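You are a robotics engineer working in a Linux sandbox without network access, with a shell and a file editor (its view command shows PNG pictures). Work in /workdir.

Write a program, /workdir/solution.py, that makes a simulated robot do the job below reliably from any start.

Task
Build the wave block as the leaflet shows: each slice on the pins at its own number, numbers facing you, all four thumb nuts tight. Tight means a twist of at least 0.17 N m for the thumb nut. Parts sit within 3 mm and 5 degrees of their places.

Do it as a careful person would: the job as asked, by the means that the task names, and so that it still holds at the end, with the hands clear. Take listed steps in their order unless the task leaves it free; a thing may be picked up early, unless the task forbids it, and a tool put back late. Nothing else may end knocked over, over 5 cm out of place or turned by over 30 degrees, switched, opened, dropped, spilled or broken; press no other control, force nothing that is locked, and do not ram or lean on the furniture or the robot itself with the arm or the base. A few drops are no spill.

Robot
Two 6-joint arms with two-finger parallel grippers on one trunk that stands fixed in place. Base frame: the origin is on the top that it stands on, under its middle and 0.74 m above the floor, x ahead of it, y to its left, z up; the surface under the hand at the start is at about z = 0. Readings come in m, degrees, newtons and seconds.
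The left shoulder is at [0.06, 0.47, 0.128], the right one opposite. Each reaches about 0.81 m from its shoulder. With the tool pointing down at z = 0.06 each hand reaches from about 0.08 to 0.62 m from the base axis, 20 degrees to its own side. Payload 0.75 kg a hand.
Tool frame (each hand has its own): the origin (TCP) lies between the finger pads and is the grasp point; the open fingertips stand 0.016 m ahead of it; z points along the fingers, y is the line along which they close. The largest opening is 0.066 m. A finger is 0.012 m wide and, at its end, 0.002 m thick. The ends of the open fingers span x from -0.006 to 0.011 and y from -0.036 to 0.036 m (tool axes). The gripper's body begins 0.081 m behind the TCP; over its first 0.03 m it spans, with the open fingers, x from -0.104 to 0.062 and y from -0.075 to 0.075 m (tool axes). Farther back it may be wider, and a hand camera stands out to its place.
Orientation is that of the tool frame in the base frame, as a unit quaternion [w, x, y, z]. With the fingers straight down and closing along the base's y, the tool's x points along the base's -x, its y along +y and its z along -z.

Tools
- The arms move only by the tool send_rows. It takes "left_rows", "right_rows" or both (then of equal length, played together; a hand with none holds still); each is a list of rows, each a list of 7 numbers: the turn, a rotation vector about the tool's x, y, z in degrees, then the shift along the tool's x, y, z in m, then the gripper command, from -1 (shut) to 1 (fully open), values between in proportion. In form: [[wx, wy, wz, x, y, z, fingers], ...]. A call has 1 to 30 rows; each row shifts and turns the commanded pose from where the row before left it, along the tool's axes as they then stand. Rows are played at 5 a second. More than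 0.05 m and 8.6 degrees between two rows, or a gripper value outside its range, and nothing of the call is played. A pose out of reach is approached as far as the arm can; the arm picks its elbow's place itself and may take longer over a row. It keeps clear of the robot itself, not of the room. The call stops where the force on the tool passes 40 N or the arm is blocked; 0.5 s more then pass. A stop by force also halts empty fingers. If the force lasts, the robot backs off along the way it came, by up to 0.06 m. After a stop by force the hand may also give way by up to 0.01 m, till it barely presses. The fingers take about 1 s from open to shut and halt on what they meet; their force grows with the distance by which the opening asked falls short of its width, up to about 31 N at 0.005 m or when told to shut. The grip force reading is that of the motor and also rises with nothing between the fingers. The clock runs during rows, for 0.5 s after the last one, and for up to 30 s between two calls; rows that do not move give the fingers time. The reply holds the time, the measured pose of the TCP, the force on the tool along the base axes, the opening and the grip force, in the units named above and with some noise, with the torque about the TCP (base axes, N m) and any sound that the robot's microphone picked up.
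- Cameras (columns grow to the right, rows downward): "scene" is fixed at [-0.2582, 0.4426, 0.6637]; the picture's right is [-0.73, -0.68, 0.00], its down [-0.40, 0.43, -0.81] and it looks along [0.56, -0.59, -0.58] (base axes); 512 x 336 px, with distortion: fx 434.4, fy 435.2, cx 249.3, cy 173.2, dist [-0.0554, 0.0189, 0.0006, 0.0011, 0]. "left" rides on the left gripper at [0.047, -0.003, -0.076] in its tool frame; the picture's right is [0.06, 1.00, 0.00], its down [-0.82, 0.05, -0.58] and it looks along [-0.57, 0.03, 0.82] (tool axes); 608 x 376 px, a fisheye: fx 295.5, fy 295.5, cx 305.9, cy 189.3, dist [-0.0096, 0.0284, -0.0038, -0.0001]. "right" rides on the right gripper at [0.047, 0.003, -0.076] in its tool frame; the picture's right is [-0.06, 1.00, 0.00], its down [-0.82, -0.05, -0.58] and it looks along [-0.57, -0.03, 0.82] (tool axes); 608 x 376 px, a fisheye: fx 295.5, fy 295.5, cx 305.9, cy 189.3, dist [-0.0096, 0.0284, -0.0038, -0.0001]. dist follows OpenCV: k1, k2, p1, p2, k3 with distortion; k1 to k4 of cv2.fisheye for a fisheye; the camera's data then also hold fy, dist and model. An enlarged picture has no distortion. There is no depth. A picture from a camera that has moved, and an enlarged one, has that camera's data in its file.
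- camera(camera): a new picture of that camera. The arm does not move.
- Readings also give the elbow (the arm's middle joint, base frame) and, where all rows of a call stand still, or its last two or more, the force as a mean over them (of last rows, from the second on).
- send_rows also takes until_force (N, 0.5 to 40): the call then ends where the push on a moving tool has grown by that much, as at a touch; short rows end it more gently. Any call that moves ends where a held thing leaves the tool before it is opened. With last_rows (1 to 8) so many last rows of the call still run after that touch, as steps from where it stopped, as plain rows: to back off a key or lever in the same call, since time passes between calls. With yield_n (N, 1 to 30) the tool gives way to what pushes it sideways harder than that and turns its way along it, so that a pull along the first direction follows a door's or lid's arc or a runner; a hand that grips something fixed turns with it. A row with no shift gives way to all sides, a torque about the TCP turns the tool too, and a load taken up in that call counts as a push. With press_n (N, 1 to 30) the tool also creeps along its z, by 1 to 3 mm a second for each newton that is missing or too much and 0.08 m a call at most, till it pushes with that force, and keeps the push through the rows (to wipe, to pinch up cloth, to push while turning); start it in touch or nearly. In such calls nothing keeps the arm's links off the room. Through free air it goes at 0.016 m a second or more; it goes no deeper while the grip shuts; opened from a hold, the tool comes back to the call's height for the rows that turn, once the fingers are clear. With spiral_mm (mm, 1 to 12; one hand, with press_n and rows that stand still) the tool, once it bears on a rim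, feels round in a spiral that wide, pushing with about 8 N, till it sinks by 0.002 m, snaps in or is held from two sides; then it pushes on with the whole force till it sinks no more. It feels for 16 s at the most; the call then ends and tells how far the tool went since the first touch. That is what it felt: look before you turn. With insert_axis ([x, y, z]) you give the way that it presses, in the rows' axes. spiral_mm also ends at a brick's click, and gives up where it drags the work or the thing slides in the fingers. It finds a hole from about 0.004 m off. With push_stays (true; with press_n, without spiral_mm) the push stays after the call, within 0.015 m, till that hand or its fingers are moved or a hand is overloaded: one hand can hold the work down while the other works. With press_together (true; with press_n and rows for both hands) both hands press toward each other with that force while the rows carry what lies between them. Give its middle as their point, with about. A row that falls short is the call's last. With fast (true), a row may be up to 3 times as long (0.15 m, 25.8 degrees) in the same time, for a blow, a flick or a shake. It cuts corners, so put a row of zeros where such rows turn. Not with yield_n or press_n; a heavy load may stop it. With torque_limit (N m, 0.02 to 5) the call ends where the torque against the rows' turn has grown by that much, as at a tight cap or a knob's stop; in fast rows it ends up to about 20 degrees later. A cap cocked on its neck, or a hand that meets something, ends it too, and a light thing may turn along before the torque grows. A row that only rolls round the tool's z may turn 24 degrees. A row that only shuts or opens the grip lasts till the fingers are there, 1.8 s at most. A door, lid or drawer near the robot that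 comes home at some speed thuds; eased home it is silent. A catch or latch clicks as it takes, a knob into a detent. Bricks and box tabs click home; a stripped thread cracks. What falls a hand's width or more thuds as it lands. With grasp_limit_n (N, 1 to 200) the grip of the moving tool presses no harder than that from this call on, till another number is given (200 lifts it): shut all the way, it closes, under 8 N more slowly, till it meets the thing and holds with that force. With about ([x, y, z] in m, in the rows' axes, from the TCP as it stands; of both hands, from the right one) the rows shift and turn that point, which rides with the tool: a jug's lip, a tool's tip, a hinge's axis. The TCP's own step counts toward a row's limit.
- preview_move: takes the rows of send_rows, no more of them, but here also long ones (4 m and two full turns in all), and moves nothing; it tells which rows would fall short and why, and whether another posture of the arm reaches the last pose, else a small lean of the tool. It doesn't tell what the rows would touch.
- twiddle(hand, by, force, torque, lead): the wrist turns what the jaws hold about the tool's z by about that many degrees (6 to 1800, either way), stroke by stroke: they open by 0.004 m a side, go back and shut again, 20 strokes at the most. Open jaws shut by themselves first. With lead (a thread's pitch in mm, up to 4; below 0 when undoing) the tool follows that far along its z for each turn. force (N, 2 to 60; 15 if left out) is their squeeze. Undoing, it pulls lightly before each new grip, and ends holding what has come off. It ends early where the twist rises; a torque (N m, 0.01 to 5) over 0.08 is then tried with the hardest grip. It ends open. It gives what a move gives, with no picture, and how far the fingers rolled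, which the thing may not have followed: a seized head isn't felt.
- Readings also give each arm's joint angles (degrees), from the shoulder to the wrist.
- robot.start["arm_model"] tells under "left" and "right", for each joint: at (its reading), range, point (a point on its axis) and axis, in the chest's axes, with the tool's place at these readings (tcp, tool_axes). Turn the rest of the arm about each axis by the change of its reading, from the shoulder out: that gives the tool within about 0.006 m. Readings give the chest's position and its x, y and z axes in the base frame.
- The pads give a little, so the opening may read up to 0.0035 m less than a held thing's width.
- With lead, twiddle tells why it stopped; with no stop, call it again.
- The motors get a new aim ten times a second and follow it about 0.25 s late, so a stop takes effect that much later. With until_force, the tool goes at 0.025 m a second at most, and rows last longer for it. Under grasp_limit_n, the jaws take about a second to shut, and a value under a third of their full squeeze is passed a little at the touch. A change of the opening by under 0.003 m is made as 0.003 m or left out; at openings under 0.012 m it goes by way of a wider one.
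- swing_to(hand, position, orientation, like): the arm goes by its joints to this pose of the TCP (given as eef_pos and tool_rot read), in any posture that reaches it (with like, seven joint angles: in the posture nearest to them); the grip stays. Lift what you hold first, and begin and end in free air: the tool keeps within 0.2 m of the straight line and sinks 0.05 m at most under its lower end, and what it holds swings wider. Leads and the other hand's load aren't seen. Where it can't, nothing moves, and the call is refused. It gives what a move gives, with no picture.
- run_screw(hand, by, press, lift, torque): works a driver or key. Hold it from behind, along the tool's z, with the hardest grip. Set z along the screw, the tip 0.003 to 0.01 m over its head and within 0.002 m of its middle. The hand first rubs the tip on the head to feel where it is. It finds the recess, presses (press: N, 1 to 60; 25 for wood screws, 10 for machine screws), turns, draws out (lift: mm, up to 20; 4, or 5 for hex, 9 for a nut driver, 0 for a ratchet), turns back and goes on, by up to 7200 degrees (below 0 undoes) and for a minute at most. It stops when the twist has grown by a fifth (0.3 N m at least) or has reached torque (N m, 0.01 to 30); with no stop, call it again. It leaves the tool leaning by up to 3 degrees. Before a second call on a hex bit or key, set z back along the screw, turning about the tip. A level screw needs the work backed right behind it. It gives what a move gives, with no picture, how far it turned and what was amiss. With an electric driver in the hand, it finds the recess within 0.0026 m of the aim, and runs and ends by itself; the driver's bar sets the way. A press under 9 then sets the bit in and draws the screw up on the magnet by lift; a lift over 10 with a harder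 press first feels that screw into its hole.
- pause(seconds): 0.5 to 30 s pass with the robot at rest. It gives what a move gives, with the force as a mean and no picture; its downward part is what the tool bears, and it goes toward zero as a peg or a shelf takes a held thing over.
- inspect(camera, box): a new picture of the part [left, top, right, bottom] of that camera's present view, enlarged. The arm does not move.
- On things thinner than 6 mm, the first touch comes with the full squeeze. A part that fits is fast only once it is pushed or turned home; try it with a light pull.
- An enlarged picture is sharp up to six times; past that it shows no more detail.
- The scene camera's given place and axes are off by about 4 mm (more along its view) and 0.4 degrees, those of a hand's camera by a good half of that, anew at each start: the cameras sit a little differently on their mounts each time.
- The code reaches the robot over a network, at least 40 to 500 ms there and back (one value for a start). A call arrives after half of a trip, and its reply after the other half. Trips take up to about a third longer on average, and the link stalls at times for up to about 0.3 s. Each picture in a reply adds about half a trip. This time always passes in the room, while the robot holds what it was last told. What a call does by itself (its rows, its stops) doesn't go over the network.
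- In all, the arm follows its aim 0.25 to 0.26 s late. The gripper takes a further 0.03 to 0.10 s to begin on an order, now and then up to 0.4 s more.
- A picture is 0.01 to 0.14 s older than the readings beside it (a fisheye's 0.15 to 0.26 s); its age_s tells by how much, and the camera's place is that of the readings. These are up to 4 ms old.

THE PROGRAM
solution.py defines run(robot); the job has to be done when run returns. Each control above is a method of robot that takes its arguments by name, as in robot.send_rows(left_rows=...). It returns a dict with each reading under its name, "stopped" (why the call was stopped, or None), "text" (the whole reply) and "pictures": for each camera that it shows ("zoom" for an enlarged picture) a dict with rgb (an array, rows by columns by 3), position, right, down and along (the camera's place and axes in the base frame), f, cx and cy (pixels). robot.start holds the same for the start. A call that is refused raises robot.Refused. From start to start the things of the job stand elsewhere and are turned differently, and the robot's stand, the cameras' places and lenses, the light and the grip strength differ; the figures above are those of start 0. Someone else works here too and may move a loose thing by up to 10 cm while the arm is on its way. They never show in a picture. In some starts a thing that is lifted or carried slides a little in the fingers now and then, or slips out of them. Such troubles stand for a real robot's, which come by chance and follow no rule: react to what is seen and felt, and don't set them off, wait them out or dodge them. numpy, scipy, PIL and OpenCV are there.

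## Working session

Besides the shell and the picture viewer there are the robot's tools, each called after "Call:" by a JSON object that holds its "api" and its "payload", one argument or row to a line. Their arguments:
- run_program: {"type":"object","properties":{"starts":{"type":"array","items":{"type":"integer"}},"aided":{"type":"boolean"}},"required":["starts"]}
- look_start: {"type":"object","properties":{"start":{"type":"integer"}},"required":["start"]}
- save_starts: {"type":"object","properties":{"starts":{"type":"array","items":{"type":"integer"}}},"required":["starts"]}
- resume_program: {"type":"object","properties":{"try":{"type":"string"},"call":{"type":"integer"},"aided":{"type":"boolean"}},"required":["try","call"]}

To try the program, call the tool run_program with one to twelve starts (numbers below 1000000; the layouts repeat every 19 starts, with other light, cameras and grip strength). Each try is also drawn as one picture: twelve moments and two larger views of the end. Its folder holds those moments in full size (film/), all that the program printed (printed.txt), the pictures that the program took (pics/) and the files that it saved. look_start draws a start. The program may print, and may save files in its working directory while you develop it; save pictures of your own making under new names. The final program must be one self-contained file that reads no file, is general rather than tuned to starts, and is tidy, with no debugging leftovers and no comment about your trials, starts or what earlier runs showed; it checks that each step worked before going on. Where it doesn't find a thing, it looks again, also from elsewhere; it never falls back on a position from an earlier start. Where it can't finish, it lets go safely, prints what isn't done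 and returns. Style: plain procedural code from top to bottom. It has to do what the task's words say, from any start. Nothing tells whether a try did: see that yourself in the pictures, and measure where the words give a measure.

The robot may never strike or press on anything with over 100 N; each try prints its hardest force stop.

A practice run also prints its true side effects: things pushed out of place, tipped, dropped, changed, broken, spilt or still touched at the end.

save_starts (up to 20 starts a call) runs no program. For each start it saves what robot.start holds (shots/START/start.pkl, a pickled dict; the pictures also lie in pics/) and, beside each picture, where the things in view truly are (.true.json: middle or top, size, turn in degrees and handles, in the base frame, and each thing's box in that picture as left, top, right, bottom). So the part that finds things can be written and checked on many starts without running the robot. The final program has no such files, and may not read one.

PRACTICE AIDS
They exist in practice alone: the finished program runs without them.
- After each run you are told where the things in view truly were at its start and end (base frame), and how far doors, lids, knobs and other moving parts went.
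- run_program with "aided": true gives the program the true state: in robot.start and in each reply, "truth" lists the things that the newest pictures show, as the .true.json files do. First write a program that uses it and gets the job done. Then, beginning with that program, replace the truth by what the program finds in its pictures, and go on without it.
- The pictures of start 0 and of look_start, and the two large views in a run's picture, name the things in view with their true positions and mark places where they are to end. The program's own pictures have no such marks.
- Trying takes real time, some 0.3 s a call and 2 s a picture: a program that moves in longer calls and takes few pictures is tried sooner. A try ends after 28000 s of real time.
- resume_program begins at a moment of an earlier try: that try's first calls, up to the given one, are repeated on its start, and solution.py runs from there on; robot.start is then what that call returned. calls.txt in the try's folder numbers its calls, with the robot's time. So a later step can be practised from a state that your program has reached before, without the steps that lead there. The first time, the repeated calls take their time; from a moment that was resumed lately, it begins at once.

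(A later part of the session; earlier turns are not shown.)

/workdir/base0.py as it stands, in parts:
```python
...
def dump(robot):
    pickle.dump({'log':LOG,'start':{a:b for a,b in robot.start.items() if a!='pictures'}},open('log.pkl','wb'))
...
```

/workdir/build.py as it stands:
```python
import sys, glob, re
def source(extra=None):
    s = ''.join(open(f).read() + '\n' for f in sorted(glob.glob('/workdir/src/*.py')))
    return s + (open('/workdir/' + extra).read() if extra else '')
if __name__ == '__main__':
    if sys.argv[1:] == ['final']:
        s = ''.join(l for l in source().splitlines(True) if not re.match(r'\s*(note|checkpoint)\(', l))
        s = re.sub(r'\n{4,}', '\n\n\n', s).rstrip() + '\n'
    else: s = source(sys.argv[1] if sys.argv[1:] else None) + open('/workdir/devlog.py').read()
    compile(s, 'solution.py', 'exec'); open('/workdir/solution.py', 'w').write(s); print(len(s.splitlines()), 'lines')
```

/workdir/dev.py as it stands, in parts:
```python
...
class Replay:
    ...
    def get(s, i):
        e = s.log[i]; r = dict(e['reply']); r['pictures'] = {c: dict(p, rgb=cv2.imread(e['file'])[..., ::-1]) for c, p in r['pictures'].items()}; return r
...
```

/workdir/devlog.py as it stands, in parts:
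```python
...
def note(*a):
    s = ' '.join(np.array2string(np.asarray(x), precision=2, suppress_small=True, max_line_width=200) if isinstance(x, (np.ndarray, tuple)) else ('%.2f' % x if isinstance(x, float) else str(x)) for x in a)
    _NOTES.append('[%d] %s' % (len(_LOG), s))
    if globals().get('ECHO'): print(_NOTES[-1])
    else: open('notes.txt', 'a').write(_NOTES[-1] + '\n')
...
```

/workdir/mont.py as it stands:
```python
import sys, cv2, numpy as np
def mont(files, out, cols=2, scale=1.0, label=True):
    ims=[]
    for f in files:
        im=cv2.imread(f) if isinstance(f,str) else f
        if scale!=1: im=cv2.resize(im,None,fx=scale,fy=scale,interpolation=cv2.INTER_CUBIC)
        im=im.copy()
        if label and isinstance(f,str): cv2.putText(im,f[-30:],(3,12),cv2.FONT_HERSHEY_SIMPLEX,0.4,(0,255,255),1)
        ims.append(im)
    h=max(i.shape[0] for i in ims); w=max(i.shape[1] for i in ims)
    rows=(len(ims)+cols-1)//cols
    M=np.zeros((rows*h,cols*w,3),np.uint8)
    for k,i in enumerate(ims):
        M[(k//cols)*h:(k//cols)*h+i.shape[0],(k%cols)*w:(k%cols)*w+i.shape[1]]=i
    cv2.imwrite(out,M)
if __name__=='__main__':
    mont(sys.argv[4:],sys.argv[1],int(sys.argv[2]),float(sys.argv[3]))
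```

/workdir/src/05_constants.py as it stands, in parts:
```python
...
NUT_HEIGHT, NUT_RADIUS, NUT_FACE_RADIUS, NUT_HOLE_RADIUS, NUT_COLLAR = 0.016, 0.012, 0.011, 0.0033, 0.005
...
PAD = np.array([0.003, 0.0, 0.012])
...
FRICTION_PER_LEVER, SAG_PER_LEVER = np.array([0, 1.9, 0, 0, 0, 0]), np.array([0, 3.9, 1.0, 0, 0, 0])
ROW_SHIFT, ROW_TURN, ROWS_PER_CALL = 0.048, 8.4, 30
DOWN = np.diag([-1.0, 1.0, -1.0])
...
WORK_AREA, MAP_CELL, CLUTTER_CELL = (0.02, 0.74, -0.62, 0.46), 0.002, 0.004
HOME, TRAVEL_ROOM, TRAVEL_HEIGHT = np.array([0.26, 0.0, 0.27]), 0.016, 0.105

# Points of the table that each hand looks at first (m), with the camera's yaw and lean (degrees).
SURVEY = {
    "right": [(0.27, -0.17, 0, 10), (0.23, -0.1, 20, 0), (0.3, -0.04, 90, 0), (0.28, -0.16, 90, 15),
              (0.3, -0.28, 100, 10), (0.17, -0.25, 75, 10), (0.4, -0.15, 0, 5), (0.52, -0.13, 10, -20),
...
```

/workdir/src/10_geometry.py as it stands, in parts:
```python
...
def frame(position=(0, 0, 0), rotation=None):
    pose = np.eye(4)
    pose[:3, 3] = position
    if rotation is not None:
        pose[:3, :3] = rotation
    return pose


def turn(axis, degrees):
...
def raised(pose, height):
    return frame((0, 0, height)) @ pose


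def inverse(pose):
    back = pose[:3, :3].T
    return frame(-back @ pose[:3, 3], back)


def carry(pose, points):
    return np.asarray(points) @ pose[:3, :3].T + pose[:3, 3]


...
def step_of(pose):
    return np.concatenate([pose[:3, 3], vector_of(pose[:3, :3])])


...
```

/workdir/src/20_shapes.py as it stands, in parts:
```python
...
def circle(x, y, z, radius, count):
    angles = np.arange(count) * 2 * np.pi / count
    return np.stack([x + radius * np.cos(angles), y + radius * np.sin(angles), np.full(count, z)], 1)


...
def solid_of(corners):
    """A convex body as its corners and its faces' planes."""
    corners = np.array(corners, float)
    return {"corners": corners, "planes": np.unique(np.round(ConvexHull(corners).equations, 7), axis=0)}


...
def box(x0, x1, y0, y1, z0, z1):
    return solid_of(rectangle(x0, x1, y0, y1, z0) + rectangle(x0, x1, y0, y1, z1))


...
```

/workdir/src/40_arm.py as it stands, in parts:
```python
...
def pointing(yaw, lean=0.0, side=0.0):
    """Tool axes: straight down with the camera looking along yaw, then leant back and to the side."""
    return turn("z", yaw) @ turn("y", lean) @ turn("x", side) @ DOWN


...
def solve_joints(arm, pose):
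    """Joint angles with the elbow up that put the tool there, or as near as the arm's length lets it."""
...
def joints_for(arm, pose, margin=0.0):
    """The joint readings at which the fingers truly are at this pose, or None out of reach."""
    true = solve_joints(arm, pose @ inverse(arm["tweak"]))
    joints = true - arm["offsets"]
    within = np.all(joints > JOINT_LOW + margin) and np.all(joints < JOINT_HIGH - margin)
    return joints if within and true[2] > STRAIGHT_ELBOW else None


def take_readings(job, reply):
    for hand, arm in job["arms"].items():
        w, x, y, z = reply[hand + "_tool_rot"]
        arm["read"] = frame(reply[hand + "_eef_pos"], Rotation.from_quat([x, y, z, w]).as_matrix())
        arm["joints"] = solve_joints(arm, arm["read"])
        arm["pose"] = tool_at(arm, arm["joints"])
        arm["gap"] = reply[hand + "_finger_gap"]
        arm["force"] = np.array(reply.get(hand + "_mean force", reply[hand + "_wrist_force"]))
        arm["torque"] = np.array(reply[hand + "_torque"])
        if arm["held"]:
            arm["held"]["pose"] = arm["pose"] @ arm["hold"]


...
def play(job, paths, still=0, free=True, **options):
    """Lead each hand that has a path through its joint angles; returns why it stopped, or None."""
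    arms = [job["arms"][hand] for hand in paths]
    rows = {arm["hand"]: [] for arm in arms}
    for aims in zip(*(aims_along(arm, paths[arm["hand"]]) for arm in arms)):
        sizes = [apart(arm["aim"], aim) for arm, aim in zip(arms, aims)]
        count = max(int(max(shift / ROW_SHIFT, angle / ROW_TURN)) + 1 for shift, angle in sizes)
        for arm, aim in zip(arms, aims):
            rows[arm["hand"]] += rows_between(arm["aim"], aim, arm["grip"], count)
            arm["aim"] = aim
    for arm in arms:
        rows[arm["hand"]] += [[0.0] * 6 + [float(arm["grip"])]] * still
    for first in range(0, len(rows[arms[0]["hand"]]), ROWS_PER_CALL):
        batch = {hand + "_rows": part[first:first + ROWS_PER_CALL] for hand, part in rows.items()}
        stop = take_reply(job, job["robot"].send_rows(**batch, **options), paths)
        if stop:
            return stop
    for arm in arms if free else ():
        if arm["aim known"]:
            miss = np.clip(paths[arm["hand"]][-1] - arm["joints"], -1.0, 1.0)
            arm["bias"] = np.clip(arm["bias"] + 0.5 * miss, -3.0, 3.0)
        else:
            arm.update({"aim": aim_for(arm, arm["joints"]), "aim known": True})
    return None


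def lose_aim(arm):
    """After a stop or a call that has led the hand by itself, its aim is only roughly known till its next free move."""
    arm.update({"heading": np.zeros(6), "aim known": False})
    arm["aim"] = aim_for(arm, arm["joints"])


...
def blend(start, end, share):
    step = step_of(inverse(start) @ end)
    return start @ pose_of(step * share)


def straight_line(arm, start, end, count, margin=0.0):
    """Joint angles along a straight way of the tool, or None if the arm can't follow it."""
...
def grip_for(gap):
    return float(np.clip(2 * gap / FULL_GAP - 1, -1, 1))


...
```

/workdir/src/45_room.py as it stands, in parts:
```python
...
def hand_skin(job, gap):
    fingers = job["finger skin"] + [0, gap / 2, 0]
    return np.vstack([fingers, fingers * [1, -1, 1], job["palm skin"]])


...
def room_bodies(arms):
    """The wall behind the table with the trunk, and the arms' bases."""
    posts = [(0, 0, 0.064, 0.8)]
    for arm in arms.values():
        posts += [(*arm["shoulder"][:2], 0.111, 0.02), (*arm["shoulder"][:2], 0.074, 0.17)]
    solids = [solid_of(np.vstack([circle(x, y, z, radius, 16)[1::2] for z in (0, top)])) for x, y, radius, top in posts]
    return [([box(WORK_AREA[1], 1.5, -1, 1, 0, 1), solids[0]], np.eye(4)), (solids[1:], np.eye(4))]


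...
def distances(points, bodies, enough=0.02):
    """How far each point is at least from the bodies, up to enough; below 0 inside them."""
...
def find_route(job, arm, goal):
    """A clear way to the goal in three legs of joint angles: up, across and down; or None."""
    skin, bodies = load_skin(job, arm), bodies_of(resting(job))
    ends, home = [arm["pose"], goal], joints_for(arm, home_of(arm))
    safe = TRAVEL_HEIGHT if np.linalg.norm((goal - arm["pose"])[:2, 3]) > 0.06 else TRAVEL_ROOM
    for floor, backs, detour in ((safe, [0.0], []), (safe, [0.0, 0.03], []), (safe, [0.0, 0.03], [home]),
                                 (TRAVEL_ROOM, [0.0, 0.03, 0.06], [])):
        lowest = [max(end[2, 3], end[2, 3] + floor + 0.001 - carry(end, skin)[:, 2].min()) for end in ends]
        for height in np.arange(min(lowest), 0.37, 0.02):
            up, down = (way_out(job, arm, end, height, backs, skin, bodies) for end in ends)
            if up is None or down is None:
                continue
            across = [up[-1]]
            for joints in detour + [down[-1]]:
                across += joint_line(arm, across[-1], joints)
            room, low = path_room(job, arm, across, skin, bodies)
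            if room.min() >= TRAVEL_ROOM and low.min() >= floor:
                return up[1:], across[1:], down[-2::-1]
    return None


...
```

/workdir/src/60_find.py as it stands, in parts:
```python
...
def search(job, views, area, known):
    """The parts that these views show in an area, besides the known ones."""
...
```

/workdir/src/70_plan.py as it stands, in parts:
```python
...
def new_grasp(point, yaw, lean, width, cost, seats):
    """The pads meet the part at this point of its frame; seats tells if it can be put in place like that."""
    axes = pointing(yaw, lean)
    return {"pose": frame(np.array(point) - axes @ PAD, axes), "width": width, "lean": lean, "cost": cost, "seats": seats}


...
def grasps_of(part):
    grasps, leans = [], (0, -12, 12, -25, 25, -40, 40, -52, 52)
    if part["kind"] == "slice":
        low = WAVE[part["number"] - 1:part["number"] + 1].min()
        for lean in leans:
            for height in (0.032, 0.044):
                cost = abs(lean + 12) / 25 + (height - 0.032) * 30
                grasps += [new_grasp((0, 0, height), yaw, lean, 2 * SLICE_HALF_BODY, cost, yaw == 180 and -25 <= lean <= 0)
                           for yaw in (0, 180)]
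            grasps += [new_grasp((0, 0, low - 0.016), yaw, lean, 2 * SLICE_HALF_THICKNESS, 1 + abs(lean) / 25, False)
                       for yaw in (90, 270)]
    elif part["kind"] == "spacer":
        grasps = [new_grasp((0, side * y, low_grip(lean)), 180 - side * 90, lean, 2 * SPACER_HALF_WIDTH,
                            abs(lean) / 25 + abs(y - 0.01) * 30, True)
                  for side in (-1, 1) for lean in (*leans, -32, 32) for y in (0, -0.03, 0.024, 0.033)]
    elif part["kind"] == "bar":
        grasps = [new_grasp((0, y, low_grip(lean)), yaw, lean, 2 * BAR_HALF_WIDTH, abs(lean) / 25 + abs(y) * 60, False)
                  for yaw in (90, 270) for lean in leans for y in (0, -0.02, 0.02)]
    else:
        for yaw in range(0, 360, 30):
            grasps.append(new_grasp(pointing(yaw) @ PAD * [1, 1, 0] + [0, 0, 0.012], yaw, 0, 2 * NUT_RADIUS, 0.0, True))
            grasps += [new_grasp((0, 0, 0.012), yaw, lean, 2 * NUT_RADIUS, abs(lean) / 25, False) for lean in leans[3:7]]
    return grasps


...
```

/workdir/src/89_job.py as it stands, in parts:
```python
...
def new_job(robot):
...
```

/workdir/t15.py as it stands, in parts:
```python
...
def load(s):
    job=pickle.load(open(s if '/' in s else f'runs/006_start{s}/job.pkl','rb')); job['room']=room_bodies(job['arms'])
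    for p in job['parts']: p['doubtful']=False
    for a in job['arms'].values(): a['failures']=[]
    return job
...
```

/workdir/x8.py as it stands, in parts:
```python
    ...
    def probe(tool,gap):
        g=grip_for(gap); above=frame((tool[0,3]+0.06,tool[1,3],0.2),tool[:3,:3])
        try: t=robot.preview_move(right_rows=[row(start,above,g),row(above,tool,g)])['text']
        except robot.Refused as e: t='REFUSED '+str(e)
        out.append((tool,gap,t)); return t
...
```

```bash
cd /workdir; cat > t36.py <<'E'
exec(open('dev.py').read())
import re
out=pickle.load(open('runs/016_start0/probe.pkl','rb'))[2:]
tab={}
for tool,gap,t in out:
    p=carry(tool,PAD); d=p[:2]-[0.06,-0.47]; r=round(float(np.linalg.norm(d)),3); b=round(math.degrees(math.atan2(d[1],d[0])))
    yaw=round((math.degrees(math.atan2(tool[1,1],tool[0,1]))-90-b+180)%360-180); lean=round(math.degrees(math.asin(-(turn('z',-(yaw+b))@tool[:3,2])[0])))
    m=re.search(r'row 2: ([^;]*); short by ([\d.]+) m and ([\d.]+)',t)
    s='ok' if 'every row' in t else (('B' if 'body' in m.group(1) else 'L')+'%d'%round(float(m.group(2))*1000) if m else t[:30])
    tab.setdefault((b,yaw,lean),{})[r]=s
for k in sorted(tab): print(k,[tab[k].get(r,'-') for r in (0.11,0.125,0.14,0.16)])
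E
python3 t36.py
```

```text
(0, -120, -25) ['B81', 'B62', 'B39', 'ok']
(0, -120, 0) ['B80', 'B66', 'B49', 'B25']
(0, -120, 25) ['-', 'B70', 'B59', 'B46']
(0, -120, 45) ['B92', 'B75', 'B69', 'B61']
(0, -90, -25) ['B83', 'B66', 'B50', 'B15']
(0, -90, 0) ['B82', 'B66', 'B49', 'B21']
(0, -90, 25) ['B84', 'B70', 'B56', 'B21']
(0, -90, 45) ['B86', 'B75', 'B64', 'B25']
(0, -60, -25) ['-', 'B73', 'B57', 'B36']
(0, -60, 0) ['B84', 'B67', 'B48', 'B22']
(0, -60, 25) ['B85', 'B65', 'B38', 'ok']
(0, -60, 45) ['B86', 'B61', 'B16', 'ok']
(0, 0, 0) ['B37', 'B17', 'ok', 'ok']
(0, 0, 25) ['ok', 'ok', 'ok', 'ok']
(0, 0, 45) ['ok', 'ok', 'ok', 'ok']
(0, 60, -25) ['-', 'B68', 'B54', 'B39']
(0, 60, 0) ['B82', 'B64', 'B45', 'B19']
(0, 60, 25) ['B81', 'B60', 'B34', 'ok']
(0, 60, 45) ['B84', 'B55', 'B9', 'ok']
(0, 90, -25) ['B84', 'B69', 'B54', 'B24']
(0, 90, 0) ['B82', 'B66', 'B47', 'B21']
(0, 90, 25) ['B83', 'B67', 'B51', 'B15']
(0, 90, 45) ['B84', 'B72', 'B58', 'B21']
(0, 120, -25) ['B84', 'B65', 'B42', 'B6']
(0, 120, 0) ['B82', 'B69', 'B51', 'B28']
(0, 120, 25) ['-', 'B73', 'B59', 'B43']
(0, 120, 45) ['B97', 'B76', 'B67', 'B58']
(0, 150, -25) ['B69', 'B31', 'ok', 'ok']
(0, 150, 0) ['B72', 'B53', 'B37', 'B9']
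(45, -120, -25) ['B84', 'B81', 'B55', 'ok']
(45, -120, 0) ['B81', 'B81', 'B64', 'B37']
(45, -120, 25) ['-', 'B82', 'B69', 'B53']
(45, -120, 45) ['B83', 'B83', 'B74', 'B64']
(45, -90, -25) ['B85', 'B85', 'B67', 'B30']
(45, -90, 0) ['B82', 'B82', 'B64', 'B30']
(45, -90, 25) ['B84', 'B84', 'B63', 'B32']
(45, -90, 45) ['B85', 'B84', 'B66', 'B31']
(45, -60, -25) ['-', 'B81', 'B68', 'B51']
(45, -60, 0) ['B83', 'B82', 'B61', 'B32']
(45, -60, 25) ['B84', 'B80', 'B48', 'ok']
(45, -60, 45) ['B86', 'B78', 'B31', 'ok']
(45, 0, 0) ['B33', 'B13', 'ok', 'ok']
(45, 0, 25) ['ok', 'ok', 'ok', 'ok']
(45, 0, 45) ['ok', 'ok', 'ok', 'ok']
(45, 60, -25) ['-', 'B81', 'B65', 'B47']
(45, 60, 0) ['B79', 'B79', 'B59', 'B30']
(45, 60, 25) ['B82', 'B77', 'B49', 'ok']
(45, 60, 45) ['B82', 'B79', 'B32', 'ok']
(45, 90, -25) ['B83', 'B83', 'B65', 'B34']
(45, 90, 0) ['B80', 'B80', 'B65', 'B34']
(45, 90, 25) ['B82', 'B82', 'B69', 'B34']
(45, 90, 45) ['B84', 'B84', 'B74', 'B29']
(45, 120, -25) ['B83', 'B77', 'B49', 'B10']
(45, 120, 0) ['B80', 'B79', 'B61', 'B36']
(45, 120, 25) ['-', 'B78', 'B68', 'B51']
(45, 120, 45) ['-', 'B102', 'B78', 'B64']
(45, 150, -25) ['right hand would fall short: r', 'right hand would fall short: r', 'right hand would fall short: r', 'right hand would fall short: r']
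(45, 150, 0) ['right hand would fall short: r', 'right hand would fall short: r', 'right hand would fall short: r', 'right hand would fall short: r']
(90, -120, -25) ['B91', 'B91', 'B74', 'ok']
(90, -120, 0) ['B88', 'B88', 'B75', 'B43']
(90, -120, 25) ['-', 'B90', 'B79', 'B53']
(90, -120, 45) ['B94', 'B91', 'B82', 'B64']
(90, -90, -25) ['-', '-', '-', 'B54']
(90, -90, 0) ['B88', 'B88', 'B74', 'B41']
(90, -90, 25) ['B90', 'B88', 'B66', 'B19']
(90, -90, 45) ['B92', 'B89', 'B71', 'B15']
(90, -60, 0) ['B87', 'B82', 'B55', 'B24']
(90, -60, 25) ['B85', 'B82', 'B31', 'ok']
(90, -60, 45) ['B85', 'B82', 'ok', 'ok']
(90, 0, 0) ['B86', 'B27', 'ok', 'ok']
(90, 0, 25) ['B84', 'ok', 'ok', 'ok']
(90, 0, 45) ['B83', 'ok', 'ok', 'ok']
(90, 60, -25) ['-', 'B88', 'B76', 'B51']
(90, 60, 0) ['B86', 'B86', 'B73', 'B42']
(90, 60, 25) ['B88', 'B88', 'B71', 'ok']
(90, 60, 45) ['-', '-', '-', 'ok']
(90, 90, -25) ['B88', 'B85', 'B67', 'B28']
(90, 90, 0) ['B87', 'B87', 'B72', 'B44']
(90, 90, 25) ['-', '-', '-', 'B57']
(90, 120, -25) ['right hand would fall short: r', 'right hand would fall short: r', 'right hand would fall short: r', 'right hand would fall short: r']
(90, 120, 0) ['right hand would fall short: r', 'right hand would fall short: r', 'right hand would fall short: r', 'right hand would fall short: r']
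(90, 150, -25) ['right hand would fall short: r', 'right hand would fall short: r', 'right hand would fall short: r', 'right hand would fall short: r']
(90, 150, 0) ['right hand would fall short: r', 'right hand would fall short: r', 'right hand would fall short: r', 'right hand would fall short: r']
```

```bash
cd /workdir; cat > x8.py <<'E'
def run(robot):
    import pickle
    job=new_job(robot); out=[]; rng=np.random.default_rng(0)
    def row(a,b,g):
        s=step_of(inverse(a)@b); return [*map(float,np.degrees(s[3:])),*map(float,s[:3]),g]
    for hand,centre,bearings,n in (('right',(0.06,-0.47),(-20,95),700),('left',(0,0),(-10,90),250),('right',(0,0),(-90,10),150)):
        arm=job['arms'][hand]; start=arm['read']; k=0
        while k<n:
            b=rng.uniform(*bearings); d=np.array([math.cos(math.radians(b)),math.sin(math.radians(b)),0])
            z=rng.choice([0.012,0.012,0.04,0.07,0.1,0.14,0.2]); gap=rng.choice([0.022,0.038,0.058]); g=grip_for(gap)
            axes=pointing(b+rng.choice([0,rng.uniform(-180,180),rng.uniform(-60,60)]),rng.choice([0,0,12,25,40,52,-12,-25]))
            near=frame(np.array([*centre,z])+d*(0.1 if centre[0] else 0.05)-axes@PAD,axes); far=frame(d*0.15)@near
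            if straight_line(arm,far,near,10,2.0) is None or joints_for(arm,far,2.0) is None: continue
            k+=1
            try: t=robot.preview_move(**{hand+'_rows':[row(start,raised(far,0.25-z),g),row(raised(far,0.25-z),far,g),row(far,near,g)]})['text']
            except robot.Refused as e: t='REFUSED '+str(e)
            out.append((hand,centre,far,near,gap,t))
    pickle.dump(out,open('probe.pkl','wb'))
E
python3 build.py x8.py
```

```text
2227 lines
```

Call:
{"api": "run_program", "payload": {
  "starts": [0]
}}

```text
start 0: the program ran to its end; ended at 135 s after 1100 calls; force stops 0; side effects: none; picture: runs/017_start0/film.png
truly, at the start (base frame, m): contour slice middle [0.249, -0.432, 0.036], turned -83.0 degrees; contour slice middle [0.174, 0.072, 0.039], turned -68.0 degrees; contour slice middle [0.448, -0.496, 0.039], turned -101.0 degrees; contour slice middle [0.372, 0.139, 0.038], turned -89.0 degrees; contour slice middle [0.355, -0.42, 0.035], turned -177.0 degrees; contour slice middle [0.287, 0.071, 0.031], turned 53.0 degrees; contour slice middle [0.451, 0.197, 0.028], turned 111.0 degrees; contour slice middle [0.476, -0.426, 0.029], turned -53.0 degrees; contour slice middle [0.277, 0.174, 0.033], turned -96.0 degrees; contour slice middle [0.275, -0.478, 0.038], turned -93.0 degrees; contour slice middle [0.417, 0.103, 0.043], turned -89.0 degrees; contour slice middle [0.272, -0.385, 0.046], turned -93.0 degrees; spacer block middle [0.403, -0.056, 0.008], turned -176.0 degrees; clamp bar middle [0.315, -0.178, 0.008], turned -84.0 degrees; spacer block middle [0.409, -0.319, 0.008], turned -6.0 degrees; clamp bar middle [0.366, -0.149, 0.008], turned -89.0 degrees
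truly, at the end (base frame, m): contour slice middle [0.249, -0.432, 0.036], turned -83.0 degrees; contour slice middle [0.174, 0.072, 0.039], turned -68.0 degrees; contour slice middle [0.448, -0.496, 0.039], turned -101.0 degrees; contour slice middle [0.372, 0.139, 0.038], turned -89.0 degrees; contour slice middle [0.355, -0.42, 0.035], turned -177.0 degrees; contour slice middle [0.287, 0.071, 0.031], turned 53.0 degrees; contour slice middle [0.451, 0.197, 0.028], turned 111.0 degrees; contour slice middle [0.476, -0.426, 0.029], turned -53.0 degrees; contour slice middle [0.277, 0.174, 0.033], turned -96.0 degrees; contour slice middle [0.275, -0.478, 0.038], turned -93.0 degrees; contour slice middle [0.417, 0.103, 0.043], turned -89.0 degrees; contour slice middle [0.272, -0.385, 0.046], turned -93.0 degrees; spacer block middle [0.403, -0.056, 0.008], turned -176.0 degrees; clamp bar middle [0.315, -0.178, 0.008], turned -84.0 degrees; spacer block middle [0.409, -0.319, 0.008], turned -6.0 degrees; clamp bar middle [0.366, -0.149, 0.008], turned -89.0 degrees
calls 1100 real 164 cpu 4
```

```bash
cd /workdir; cat > t37.py <<'E'
exec(open('dev.py').read())
import re
out=pickle.load(open('runs/017_start0/probe.pkl','rb'))
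job=pickle.load(open('runs/010_start0/job_bar1_463.pkl','rb'))
B=[]
for hand,centre,far,near,gap,t in out:
    if 'every row' in t: B.append((hand,centre,near,gap,0)); continue
    m=re.search(r'fall short: row 3 \(row 3: ([^;]*); short by ([\d.]+) m and ([\d.]+)',t)
    if not m or 'body' not in m.group(1) or float(m.group(3))>0.5 or float(m.group(2))>0.145: continue
    s=float(m.group(2)); B.append((hand,centre,blend(near,far,s/0.15),gap,1))
pickle.dump(B,open('probeB.pkl','wb'))
for key in (('right',(0.06,-0.47)),('left',(0,0)),('right',(0,0))):
    S=[b for b in B if b[:2]==key]; print(key,len(S),sum(b[4] for b in S))
    im=np.full((700,500,3),255,np.uint8); res=[]
    for hand,centre,p,gap,blocked in S:
        pts=carry(p,hand_skin(job,gap)); r=np.linalg.norm(pts[:,:2]-centre,axis=1); z=pts[:,2]
        for a,b in zip(r,z):
            if a<0.2 and b<0.35: im[int(699-b*2000) if b>0 else 699,int(a*2500)]=(0,0,0)
        if blocked:
            d=distances(pts,job['room'],0.06); k=d.argmin(); res.append((d[k]*1000,r[k]*1000,z[k]*1000,*(hand_skin(job,gap)[k]*1000)))
    res=np.array(res); print(np.percentile(res[:,0],[0,5,25,50,75,95,100]))
    for x in res[np.argsort(-res[:,0])[:40:3]]: print('  ',x.round(0))
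    for k in range(0,200,20): cv2.line(im,(int(k*2.5),0),(int(k*2.5),699),(200,200,255),1)
    for k in range(0,350,50): cv2.line(im,(0,699-k*2),(499,699-k*2),(200,200,255),1)
    cv2.imwrite('v/keep_%s_%d.png'%(key[0],key[1][0]>0),im)
mont(['v/keep_right_1.png','v/keep_left_0.png','v/keep_right_0.png'],'v/keep.png',3)
E
python3 t37.py
```

```text
('right', (0.06, -0.47)) 557 265
[-28.48 -20.01  -3.68   6.87  19.11  36.24  41.97]
   [ 42. 133.  62.  -2. -19.  18.]
   [ 42. 137.  62.  -2. -11.  18.]
   [ 42. 111.  69.   9.  14.  18.]
   [ 39. 116.  69.   9.  11.  18.]
   [ 37. 110.  95. -22.  75. -68.]
   [ 34. 103. 171.  62. -16. -72.]
   [ 32. 104. 123.  24.  75. -68.]
   [ 31. 106. 171.  62. -16. -72.]
   [ 30. 104.  93.  24.  75. -68.]
   [ 29.  99. 171.  62.  16. -72.]
   [ 28.  98. 171.  62. -16. -72.]
   [  27.   95.  162. -104.  -26.  -90.]
   [ 25. 131.  44.  17.  28. -18.]
   [ 25. 137.  42.  10. -16.  12.]
('left', (0, 0)) 210 112
[-58.81 -57.68 -52.54 -44.41 -34.01 -12.96  -1.44]
   [ -1.  59.  11.   9. -22.  18.]
   [-9. 51. 39.  9. 32. 18.]
   [-13.  46.  13.   9. -19.  18.]
   [ -18.   44.  179.   -7.  -32. -214.]
   [ -23.   36.  150. -104.  -26.  -90.]
   [-25.  37. 141.  62.   3. -72.]
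   [-26.  35.  95. -22. -75. -68.]
   [-30.  29. 118.  -7. -75. -94.]
   [-32.  29. 107.  62. -16. -98.]
   [-34.  27. 106.  62. -16. -72.]
   [-35.  25. 130. -82. -26. -90.]
   [ -37.   23.  174.   32.  -32. -160.]
   [-40.  19. 153. -22.  57. -71.]
   [-42.  18. 106.  62.  16. -72.]
('right', (0, 0)) 91 51
[-58.12 -56.51 -50.54 -43.3  -30.51  -8.27  -2.93]
   [ -3.  58. 113.  62. -16. -72.]
   [-10.  53.  37.   9.  29.  18.]
   [-22.  40.  95. -22.  75. -68.]
   [ -27.   33.  243.   32.   -9. -230.]
   [-30.  31.  98.   9.  75. -77.]
   [-33.  27. 118.  24.  75. -94.]
   [-36.  24. 146.  24.  75. -94.]
   [ -39.   20.  162. -104.  -26. -138.]
   [-42.  17.  96.  62.   3. -72.]
   [-44.  15.  96.  62.   3. -72.]
   [ -45.   15.  271.   32.   -9. -230.]
   [-50.   9. 140.  62.   3. -72.]
   [ -50.    9.  162. -104.  -26.  -90.]
   [ -51.    8.  233.   32.   -7. -214.]
```

View /workdir/v/keep.png

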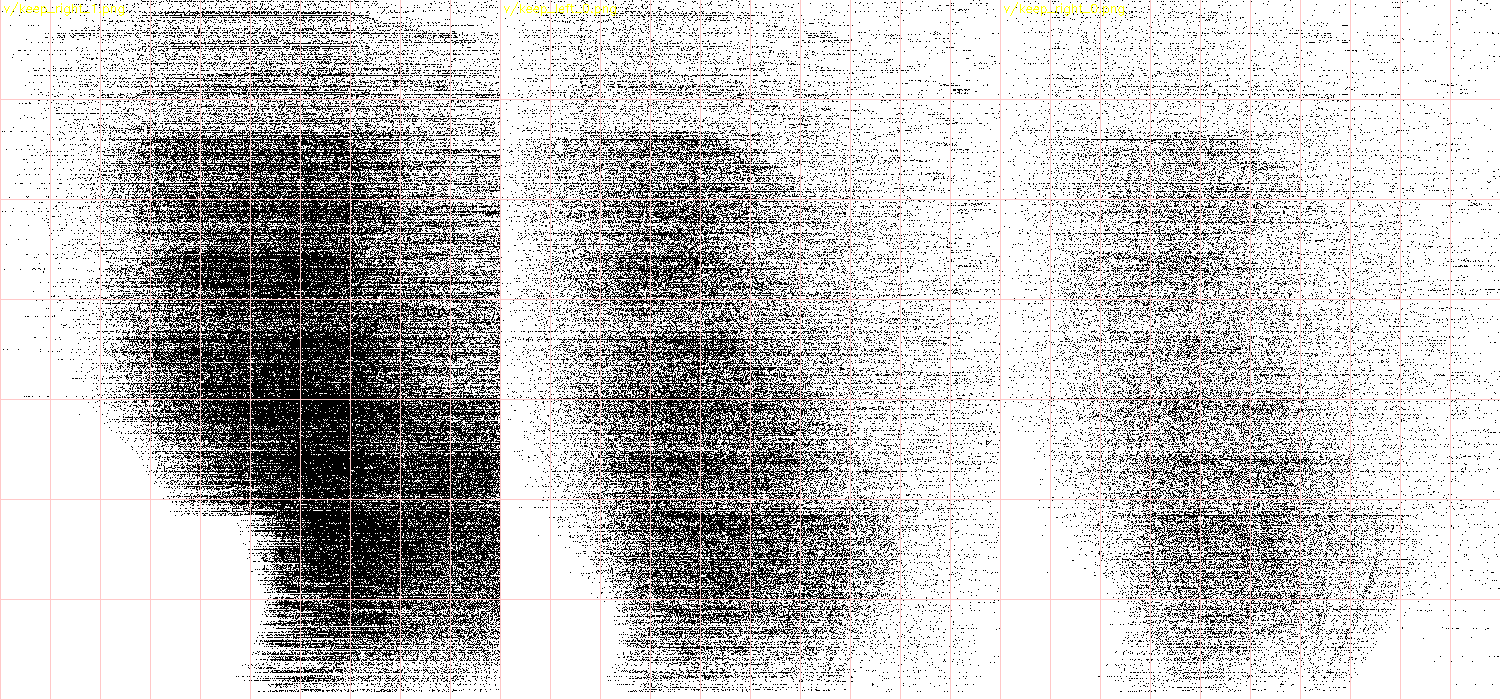

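```bash
cd /workdir; cat > t38.py <<'E'
exec(open('dev.py').read())
B=pickle.load(open('probeB.pkl','rb')); job=pickle.load(open('runs/010_start0/job_bar1_463.pkl','rb'))
S=[b for b in B if b[1][0]>0]; ims=[]
P=np.vstack([carry(p,hand_skin(job,gap)) for _,c,p,gap,_ in S])-[0.06,-0.47,0]
for z0,z1 in ((0,0.02),(0.02,0.05),(0.05,0.075),(0.075,0.09),(0.095,0.13),(0.13,0.18)):
    im=np.full((500,450,3),255,np.uint8); Q=P[(P[:,2]>z0)&(P[:,2]<z1)]
    u=(Q[:,0]*2000+100).astype(int); v=(350-Q[:,1]*2000).astype(int); k=(u>=0)&(u<450)&(v>=0)&(v<500); im[v[k],u[k]]=0
    for r in (0.06,0.08,0.1,0.12,0.14): cv2.circle(im,(100,350),int(r*2000),(150,150,255),1)
    cv2.putText(im,'%.3f-%.3f'%(z0,z1),(5,480),0,0.6,(255,0,0),2); ims.append(im)
mont(ims,'v/keep.png',3)
arm=job['arms']['right']; arm['offsets']*=0; arm['tweak']=np.eye(4)
for _,c,p,gap,bl in S:
    if bl:
        pts=carry(p,hand_skin(job,gap)); d=distances(pts,job['room'],0.06)
        if d.min()>0.03: print(round(d.min()*1000),(p[:3,3]-[0.06,-0.47,0])*1000,solve_joints(arm,p).round(0),gap)
E
python3 t38.py | head -50
```

```text
32 [127.04  94.76  51.11] [ 46. -20. 148.  -9.  62. -35.] 0.022
32 [131.11  72.57  81.11] [ 38. -26. 146.  -7.  71. -32.] 0.058
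37 [119.07 122.53  24.14] [  25.   -7.  147.   21.   60. -147.] 0.022
34 [129.7    0.14  79.61] [ -3. -17. 142.   2.  80.   4.] 0.058
39 [128.12  47.46  77.26] [ 28.  -4. 136.  -5.  88.  -6.] 0.022
37 [132.61  24.08  77.26] [ -3.  -5. 137.   9.  87.  10.] 0.058
42 [150.26 -40.32  75.02] [-45.   3. 136.  23.  89.  19.] 0.038
42 [142.46 -15.74  75.02] [ 19.   3. 135. -18.  91. -15.] 0.022
30 [85.86 90.55 79.61] [ 47. -18. 143.  -0.  80.  -0.] 0.058
30 [ 93.41 143.46  24.14] [  32.  -11.  150.   26.   56. -138.] 0.022
31 [129.14 -30.57  79.61] [-16. -17. 142.   2.  80.   4.] 0.038
32 [122.22 119.21  21.61] [ 67.  -8. 148. -23.  58. -37.] 0.022
32 [163.28 -56.63  52.  ] [-19. -25. 150.   0.  55.  52.] 0.022
41 [140.17  62.75  79.61] [ 42. -17. 142. -14.  77. -29.] 0.022
33 [164.3  -45.92  47.26] [-51.  -5. 146.  31.  71.  31.] 0.022
40 [128.66  29.9   77.26] [  1.  -5. 137.   8.  87.   9.] 0.022
30 [164.    71.02  21.61] [ 49. -10. 151. -28.  54. -46.] 0.022
39 [137.47  21.37  79.61] [ 18. -16. 141.  -6.  79. -12.] 0.058
42 [ 92.27 120.49  77.26] [ 28.  -6. 138.  18.  84.  21.] 0.022
30 [133.54 111.47  24.36] [ 53. -16. 152. -15.  50. 120.] 0.022
42 [125.03  79.57  77.26] [ 48.  -3. 135. -12.  87. -13.] 0.038
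42 [129.94  68.15  77.26] [ 10.  -4. 136.  13.  86.  15.] 0.022
35 [121.68  38.49  77.26] [ 10.  -5. 137.   5.  87.   6.] 0.022
36 [97.51 91.36 79.61] [ 39. -17. 142.   3.  80.   6.] 0.022
31 [163.11 -31.29  52.  ] [-11. -26. 151.   0.  55.  46.] 0.038
42 [ 11.64 141.07  75.02] [ 54.   1. 138.  21.  89.  17.] 0.022
42 [88.49 98.46 77.26] [ 58.  -5. 137.  -6.  87.  -7.] 0.022
```

View /workdir/v/keep.png

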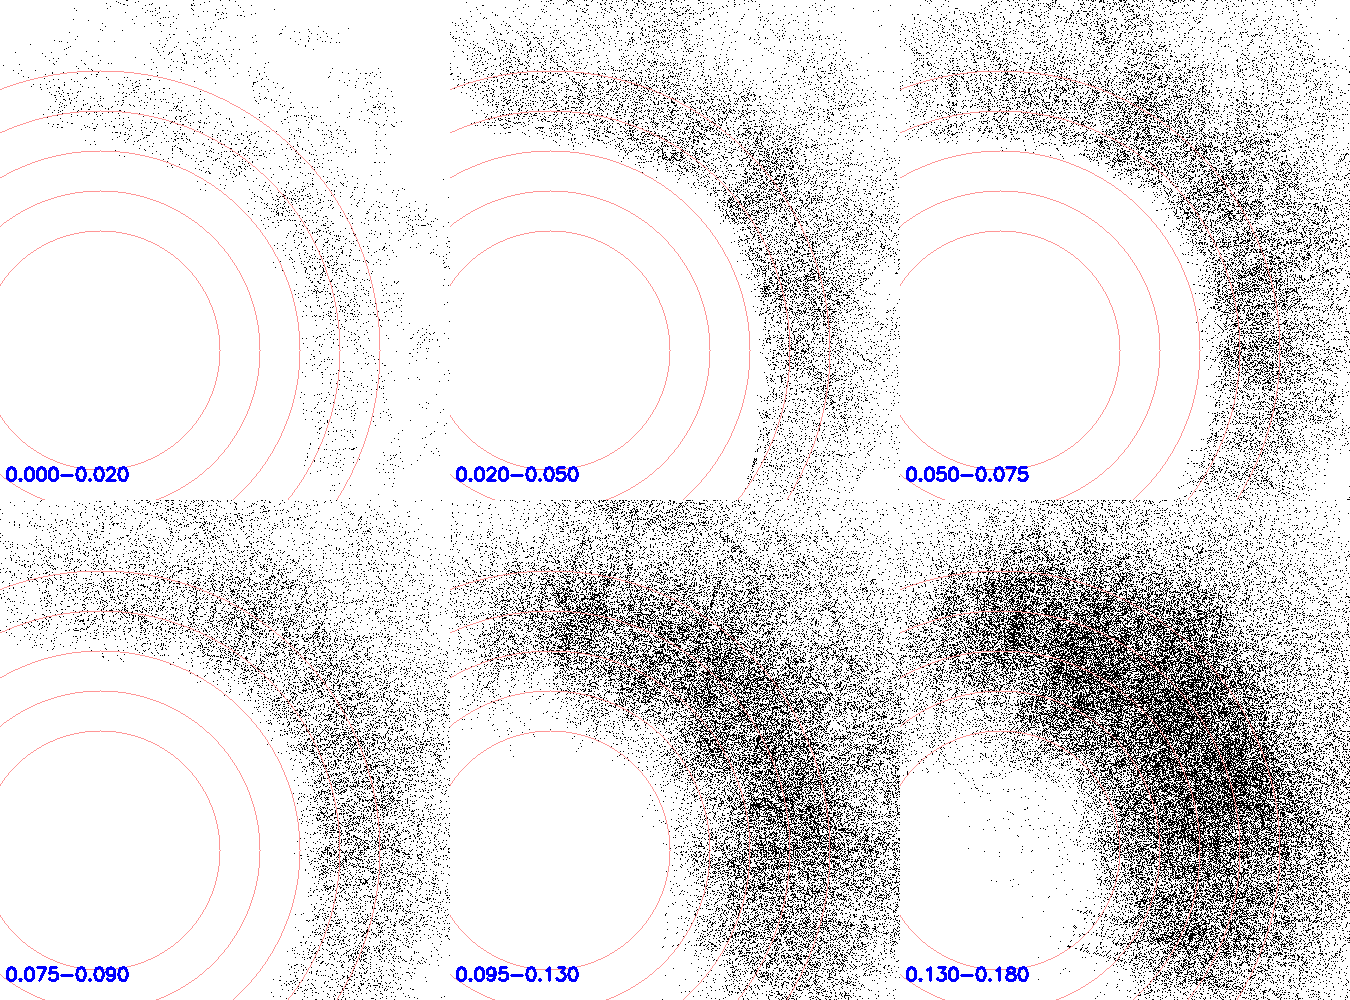

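```bash
cd /workdir; cat > t39.py <<'E'
exec(open('dev.py').read())
B=pickle.load(open('probeB.pkl','rb'))
tab={}
for hand,c,tool,gap,bl in B:
    if c[0]==0: continue
    p=carry(tool,PAD); d=p[:2]-c; r=float(np.linalg.norm(d)); b=math.degrees(math.atan2(d[1],d[0]))
    yaw=round((math.degrees(math.atan2(tool[1,1],tool[0,1]))-90-b+180)%360-180); lean=round(math.degrees(math.asin(-(turn('z',-(yaw+b))@tool[:3,2])[0])))
    if abs(yaw)<25: tab.setdefault((lean,round(p[2]*1000)),[]).append('%d%s/g%d/y%d'%(r*1000,'' if bl else '+',gap*1000,yaw))
for k in sorted(tab): print(k,sorted(set(tab[k]))[:9])
E
python3 t39.py
```

```text
(-25, 100) ['100+/g22/y-7', '100+/g22/y0', '100+/g58/y0', '100+/g58/y5', '100+/g58/y9', '99+/g22/y0']
(-25, 140) ['100+/g22/y0', '100+/g22/y1', '100+/g38/y0', '100+/g38/y14', '100+/g58/y-16', '100+/g58/y0', '99+/g22/y0', '99+/g38/y8']
(-25, 200) ['100+/g22/y0', '100+/g38/y-14', '100+/g38/y-20', '100+/g38/y0', '100+/g58/y0', '99+/g58/y-8']
(-12, 70) ['119/g22/y0', '119/g58/y0', '120/g22/y0', '122/g38/y0', '124/g22/y10', '124/g38/y0', '128/g22/y20', '131/g22/y22']
(-12, 100) ['100+/g22/y0', '100+/g38/y-15', '100+/g38/y-7', '100+/g58/y0']
(-12, 140) ['100+/g22/y0', '100+/g38/y0', '100+/g58/y-6', '99+/g22/y0']
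(-12, 200) ['100+/g22/y-10', '100+/g22/y-20', '100+/g22/y0', '100+/g38/y0', '99+/g22/y0', '99+/g38/y-16', '99+/g38/y0', '99+/g58/y0']
(0, 40) ['117/g38/y0', '121/g22/y0', '121/g58/y0', '122/g38/y0', '122/g38/y9', '123/g22/y0', '123/g38/y0', '123/g58/y0', '125/g22/y0']
(0, 70) ['108/g22/y-14', '112/g58/y0', '114/g22/y-11', '114/g22/y-12', '116/g38/y0', '116/g58/y0', '118/g22/y0', '119/g38/y0', '119/g58/y0']
(0, 100) ['100+/g22/y-18', '100+/g22/y0', '100+/g22/y21', '100+/g38/y0', '100+/g38/y12', '100+/g58/y-20', '100+/g58/y0', '100+/g58/y10', '100+/g58/y17']
(0, 140) ['100+/g22/y-2', '100+/g22/y0', '100+/g38/y-16', '100+/g38/y-7', '100+/g38/y0', '100+/g58/y0', '99+/g22/y14', '99+/g38/y-2', '99+/g58/y0']
(0, 200) ['100+/g22/y0', '100+/g22/y8', '100+/g38/y-14', '100+/g38/y0', '100+/g58/y0', '100+/g58/y21', '100+/g58/y4', '99+/g22/y0', '99+/g22/y6']
(12, 12) ['114/g22/y-5', '114/g58/y0', '115/g58/y0', '116/g22/y-3', '116/g58/y0', '117/g22/y0', '117/g38/y0', '117/g58/y0', '118/g22/y-12']
(12, 40) ['113/g38/y-7', '115/g58/y0', '116/g22/y0', '116/g58/y0', '119/g22/y0', '119/g58/y0', '120/g22/y0', '121/g38/y-15', '123/g38/y-14']
(12, 70) ['112/g22/y0', '112/g58/y0', '114/g58/y0', '119/g22/y0', '119/g38/y0', '121/g58/y0']
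(12, 100) ['100+/g22/y-3', '100+/g22/y0', '100+/g38/y0', '100+/g58/y0', '99+/g22/y0', '99+/g38/y-16', '99+/g58/y12']
(12, 140) ['100+/g22/y0', '100+/g38/y0', '100+/g58/y0']
(12, 200) ['100+/g22/y10', '100+/g38/y0', '100+/g58/y0', '99+/g22/y0']
(25, 12) ['105/g22/y0', '107/g38/y0', '107/g58/y0', '107/g58/y6', '109/g22/y0', '109/g38/y0', '109/g58/y0', '110/g22/y0', '111/g58/y0']
(25, 40) ['113/g38/y-7', '113/g38/y0', '114/g22/y2', '114/g38/y0', '116/g38/y0', '119/g22/y0', '119/g58/y2', '129/g58/y-22']
(25, 70) ['114/g58/y0', '115/g58/y0', '116/g38/y-1', '117/g22/y0', '117/g58/y0', '121/g22/y23', '122/g58/y-9', '124/g38/y-9', '126/g22/y-12']
(25, 100) ['100+/g22/y-13', '100+/g22/y0', '100+/g38/y-13', '100+/g38/y17', '100+/g58/y0', '100+/g58/y2', '99+/g22/y-12', '99+/g22/y0', '99+/g58/y0']
(25, 140) ['100+/g22/y0', '100+/g58/y-20', '100+/g58/y0', '100+/g58/y22', '99+/g22/y0', '99+/g58/y0']
(25, 200) ['100+/g22/y-9', '100+/g22/y0', '100+/g38/y0', '100+/g58/y0', '99+/g58/y0']
(40, 12) ['107/g22/y-15', '116/g38/y22']
(40, 40) ['125/g38/y-18']
(40, 70) ['118/g22/y-17', '122/g22/y21', '127/g22/y16']
(40, 140) ['100+/g22/y-20', '99+/g38/y-18']
(40, 200) ['100+/g22/y17']
```

```bash
cd /workdir; python3 - <<'E'
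import re
def sub(f,a,b,n=1):
    s=open('src/'+f).read(); assert s.count(a)>=1,(f,a); assert n==0 or s.count(a)==n,(f,a,s.count(a)); open('src/'+f,'w').write(s.replace(a,b))
sub('45_room.py','''    """The wall behind the table with the trunk, and the arms' bases."""
    posts = [(0, 0, 0.064, 0.8)]
    for arm in arms.values():
        posts += [(*arm["shoulder"][:2], 0.111, 0.02), (*arm["shoulder"][:2], 0.074, 0.17)]
    solids = [solid_of(np.vstack([circle(x, y, z, radius, 16)[1::2] for z in (0, top)])) for x, y, radius, top in posts]
    return [([box(WORK_AREA[1], 1.5, -1, 1, 0, 1), solids[0]], np.eye(4)), (solids[1:], np.eye(4))]
''','''    """The wall behind the table with the trunk, and the room that the robot keeps round its arms' bases."""
    posts = [((0, 0), TRUNK_PROFILE)] + [(arm["shoulder"][:2], profile) for arm in arms.values() for profile in BASE_PROFILES]
    solids = [solid_of(np.vstack([circle(x, y, z, radius, 16) for radius, z in profile])) for (x, y), profile in posts]
    return [([box(WORK_AREA[1], 1.5, -1, 1, 0, 1), solids[0]], np.eye(4)), (solids[1:], np.eye(4))]
''')
sub('05_constants.py','''ROW_SHIFT, ROW_TURN''','''TRUNK_PROFILE = [(0.062, 0.0), (0.062, 0.8)]
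BASE_PROFILES = [(0.1, 0.0), (0.122, 0.045), (0.122, 0.092)], [(0.074, 0.0), (0.074, 0.18)]
ROW_SHIFT, ROW_TURN''')
sub('45_room.py','''((safe, [0.0], []), (safe, [0.0, 0.03], []), (safe, [0.0, 0.03], [home]),
                                 (TRAVEL_ROOM, [0.0, 0.03, 0.06], []))''','''((safe, [0.0], []), (safe, BACKS, []), (safe, BACKS, [home]), (TRAVEL_ROOM, BACKS, []))''')
sub('05_constants.py','''HOME, TRAVEL_ROOM, TRAVEL_HEIGHT = np.array([0.26, 0.0, 0.27]), 0.016, 0.105
''','''HOME, TRAVEL_ROOM, TRAVEL_HEIGHT = np.array([0.26, 0.0, 0.27]), 0.016, 0.105

# How far a hand may draw back along its fingers before it rises (m).
BACKS = (0.0, 0.03, 0.06)
''')
sub('40_arm.py','''    take_readings(job, reply)
    for hand in hands if reply["stopped"] else ():
        lose_aim(job["arms"][hand])
    return reply["stopped"]
''','''    take_readings(job, reply)
    for hand in hands:
        if reply["stopped"]:
            lose_aim(job["arms"][hand])
        elif hand + " hand out of reach" in reply["text"]:
            note('short', reply['text'][reply['text'].find(hand + " hand out of reach"):][:200].replace('\\n',' '))
            job["arms"][hand]["aim known"] = False
    return reply["stopped"]
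''')
sub('40_arm.py','''        if arm["aim known"]:
            miss = np.clip(paths[arm["hand"]][-1] - arm["joints"], -1.0, 1.0)
            arm["bias"] = np.clip(arm["bias"] + 0.5 * miss, -3.0, 3.0)
''','''        miss = paths[arm["hand"]][-1] - arm["joints"]
        if arm["aim known"] and np.abs(miss).max() < 3.0:
            arm["bias"] = np.clip(arm["bias"] + 0.5 * np.clip(miss, -1.0, 1.0), -3.0, 3.0)
''')
sub('70_plan.py','''        for yaw in range(0, 360, 30):
            grasps.append(new_grasp(pointing(yaw) @ PAD * [1, 1, 0] + [0, 0, 0.012], yaw, 0, 2 * NUT_RADIUS, 0.0, True))
''','''        for yaw in range(0, 360, 15):
            grasps.append(new_grasp(pointing(yaw) @ PAD * [1, 1, 0] + [0, 0, 0.012], yaw, 0, 2 * NUT_RADIUS, 0.0, True))
''')
E
cat t15.py
```

```text
exec(open('dev.py').read())
def load(s):
    job=pickle.load(open(s if '/' in s else f'runs/006_start{s}/job.pkl','rb')); job['room']=room_bodies(job['arms'])
    for p in job['parts']: p['doubtful']=False
    for a in job['arms'].values(): a['failures']=[]
    return job
if __name__=='__main__':
  for s in sys.argv[1:]:
    job=load(s); print('== start',s); moves=0
    for k in KIT:
      for i in range(KIT[k]):
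        if not parts_for(job,k,i): continue
        t=time.time()
        for it in range(5):
            pl=plan_next(job,k,i); moves+=1
            if pl is None: print('NO PLAN'); break
            p=pl['part']
            if pl['way']=='seat':
                h=list(pl['grasps'])[0]; a=job['arms'][h]
                if k=='nut': c,tool,st=plan_strokes(job,a,pl['goal'],bodies_of(resting(job),p)); print('      stroke',st,joints_for(a,tool))
                break
            p['pose']=pl['goal']
        p=pl['part'] if pl else parts_for(job,k,i)[0]; p['pose']=goals_of(job,k,i)[0]; p['place']=seat_of(k,i)
        if time.time()-t>5: print('    time',round(time.time()-t,1))
    print('moves',moves)
```

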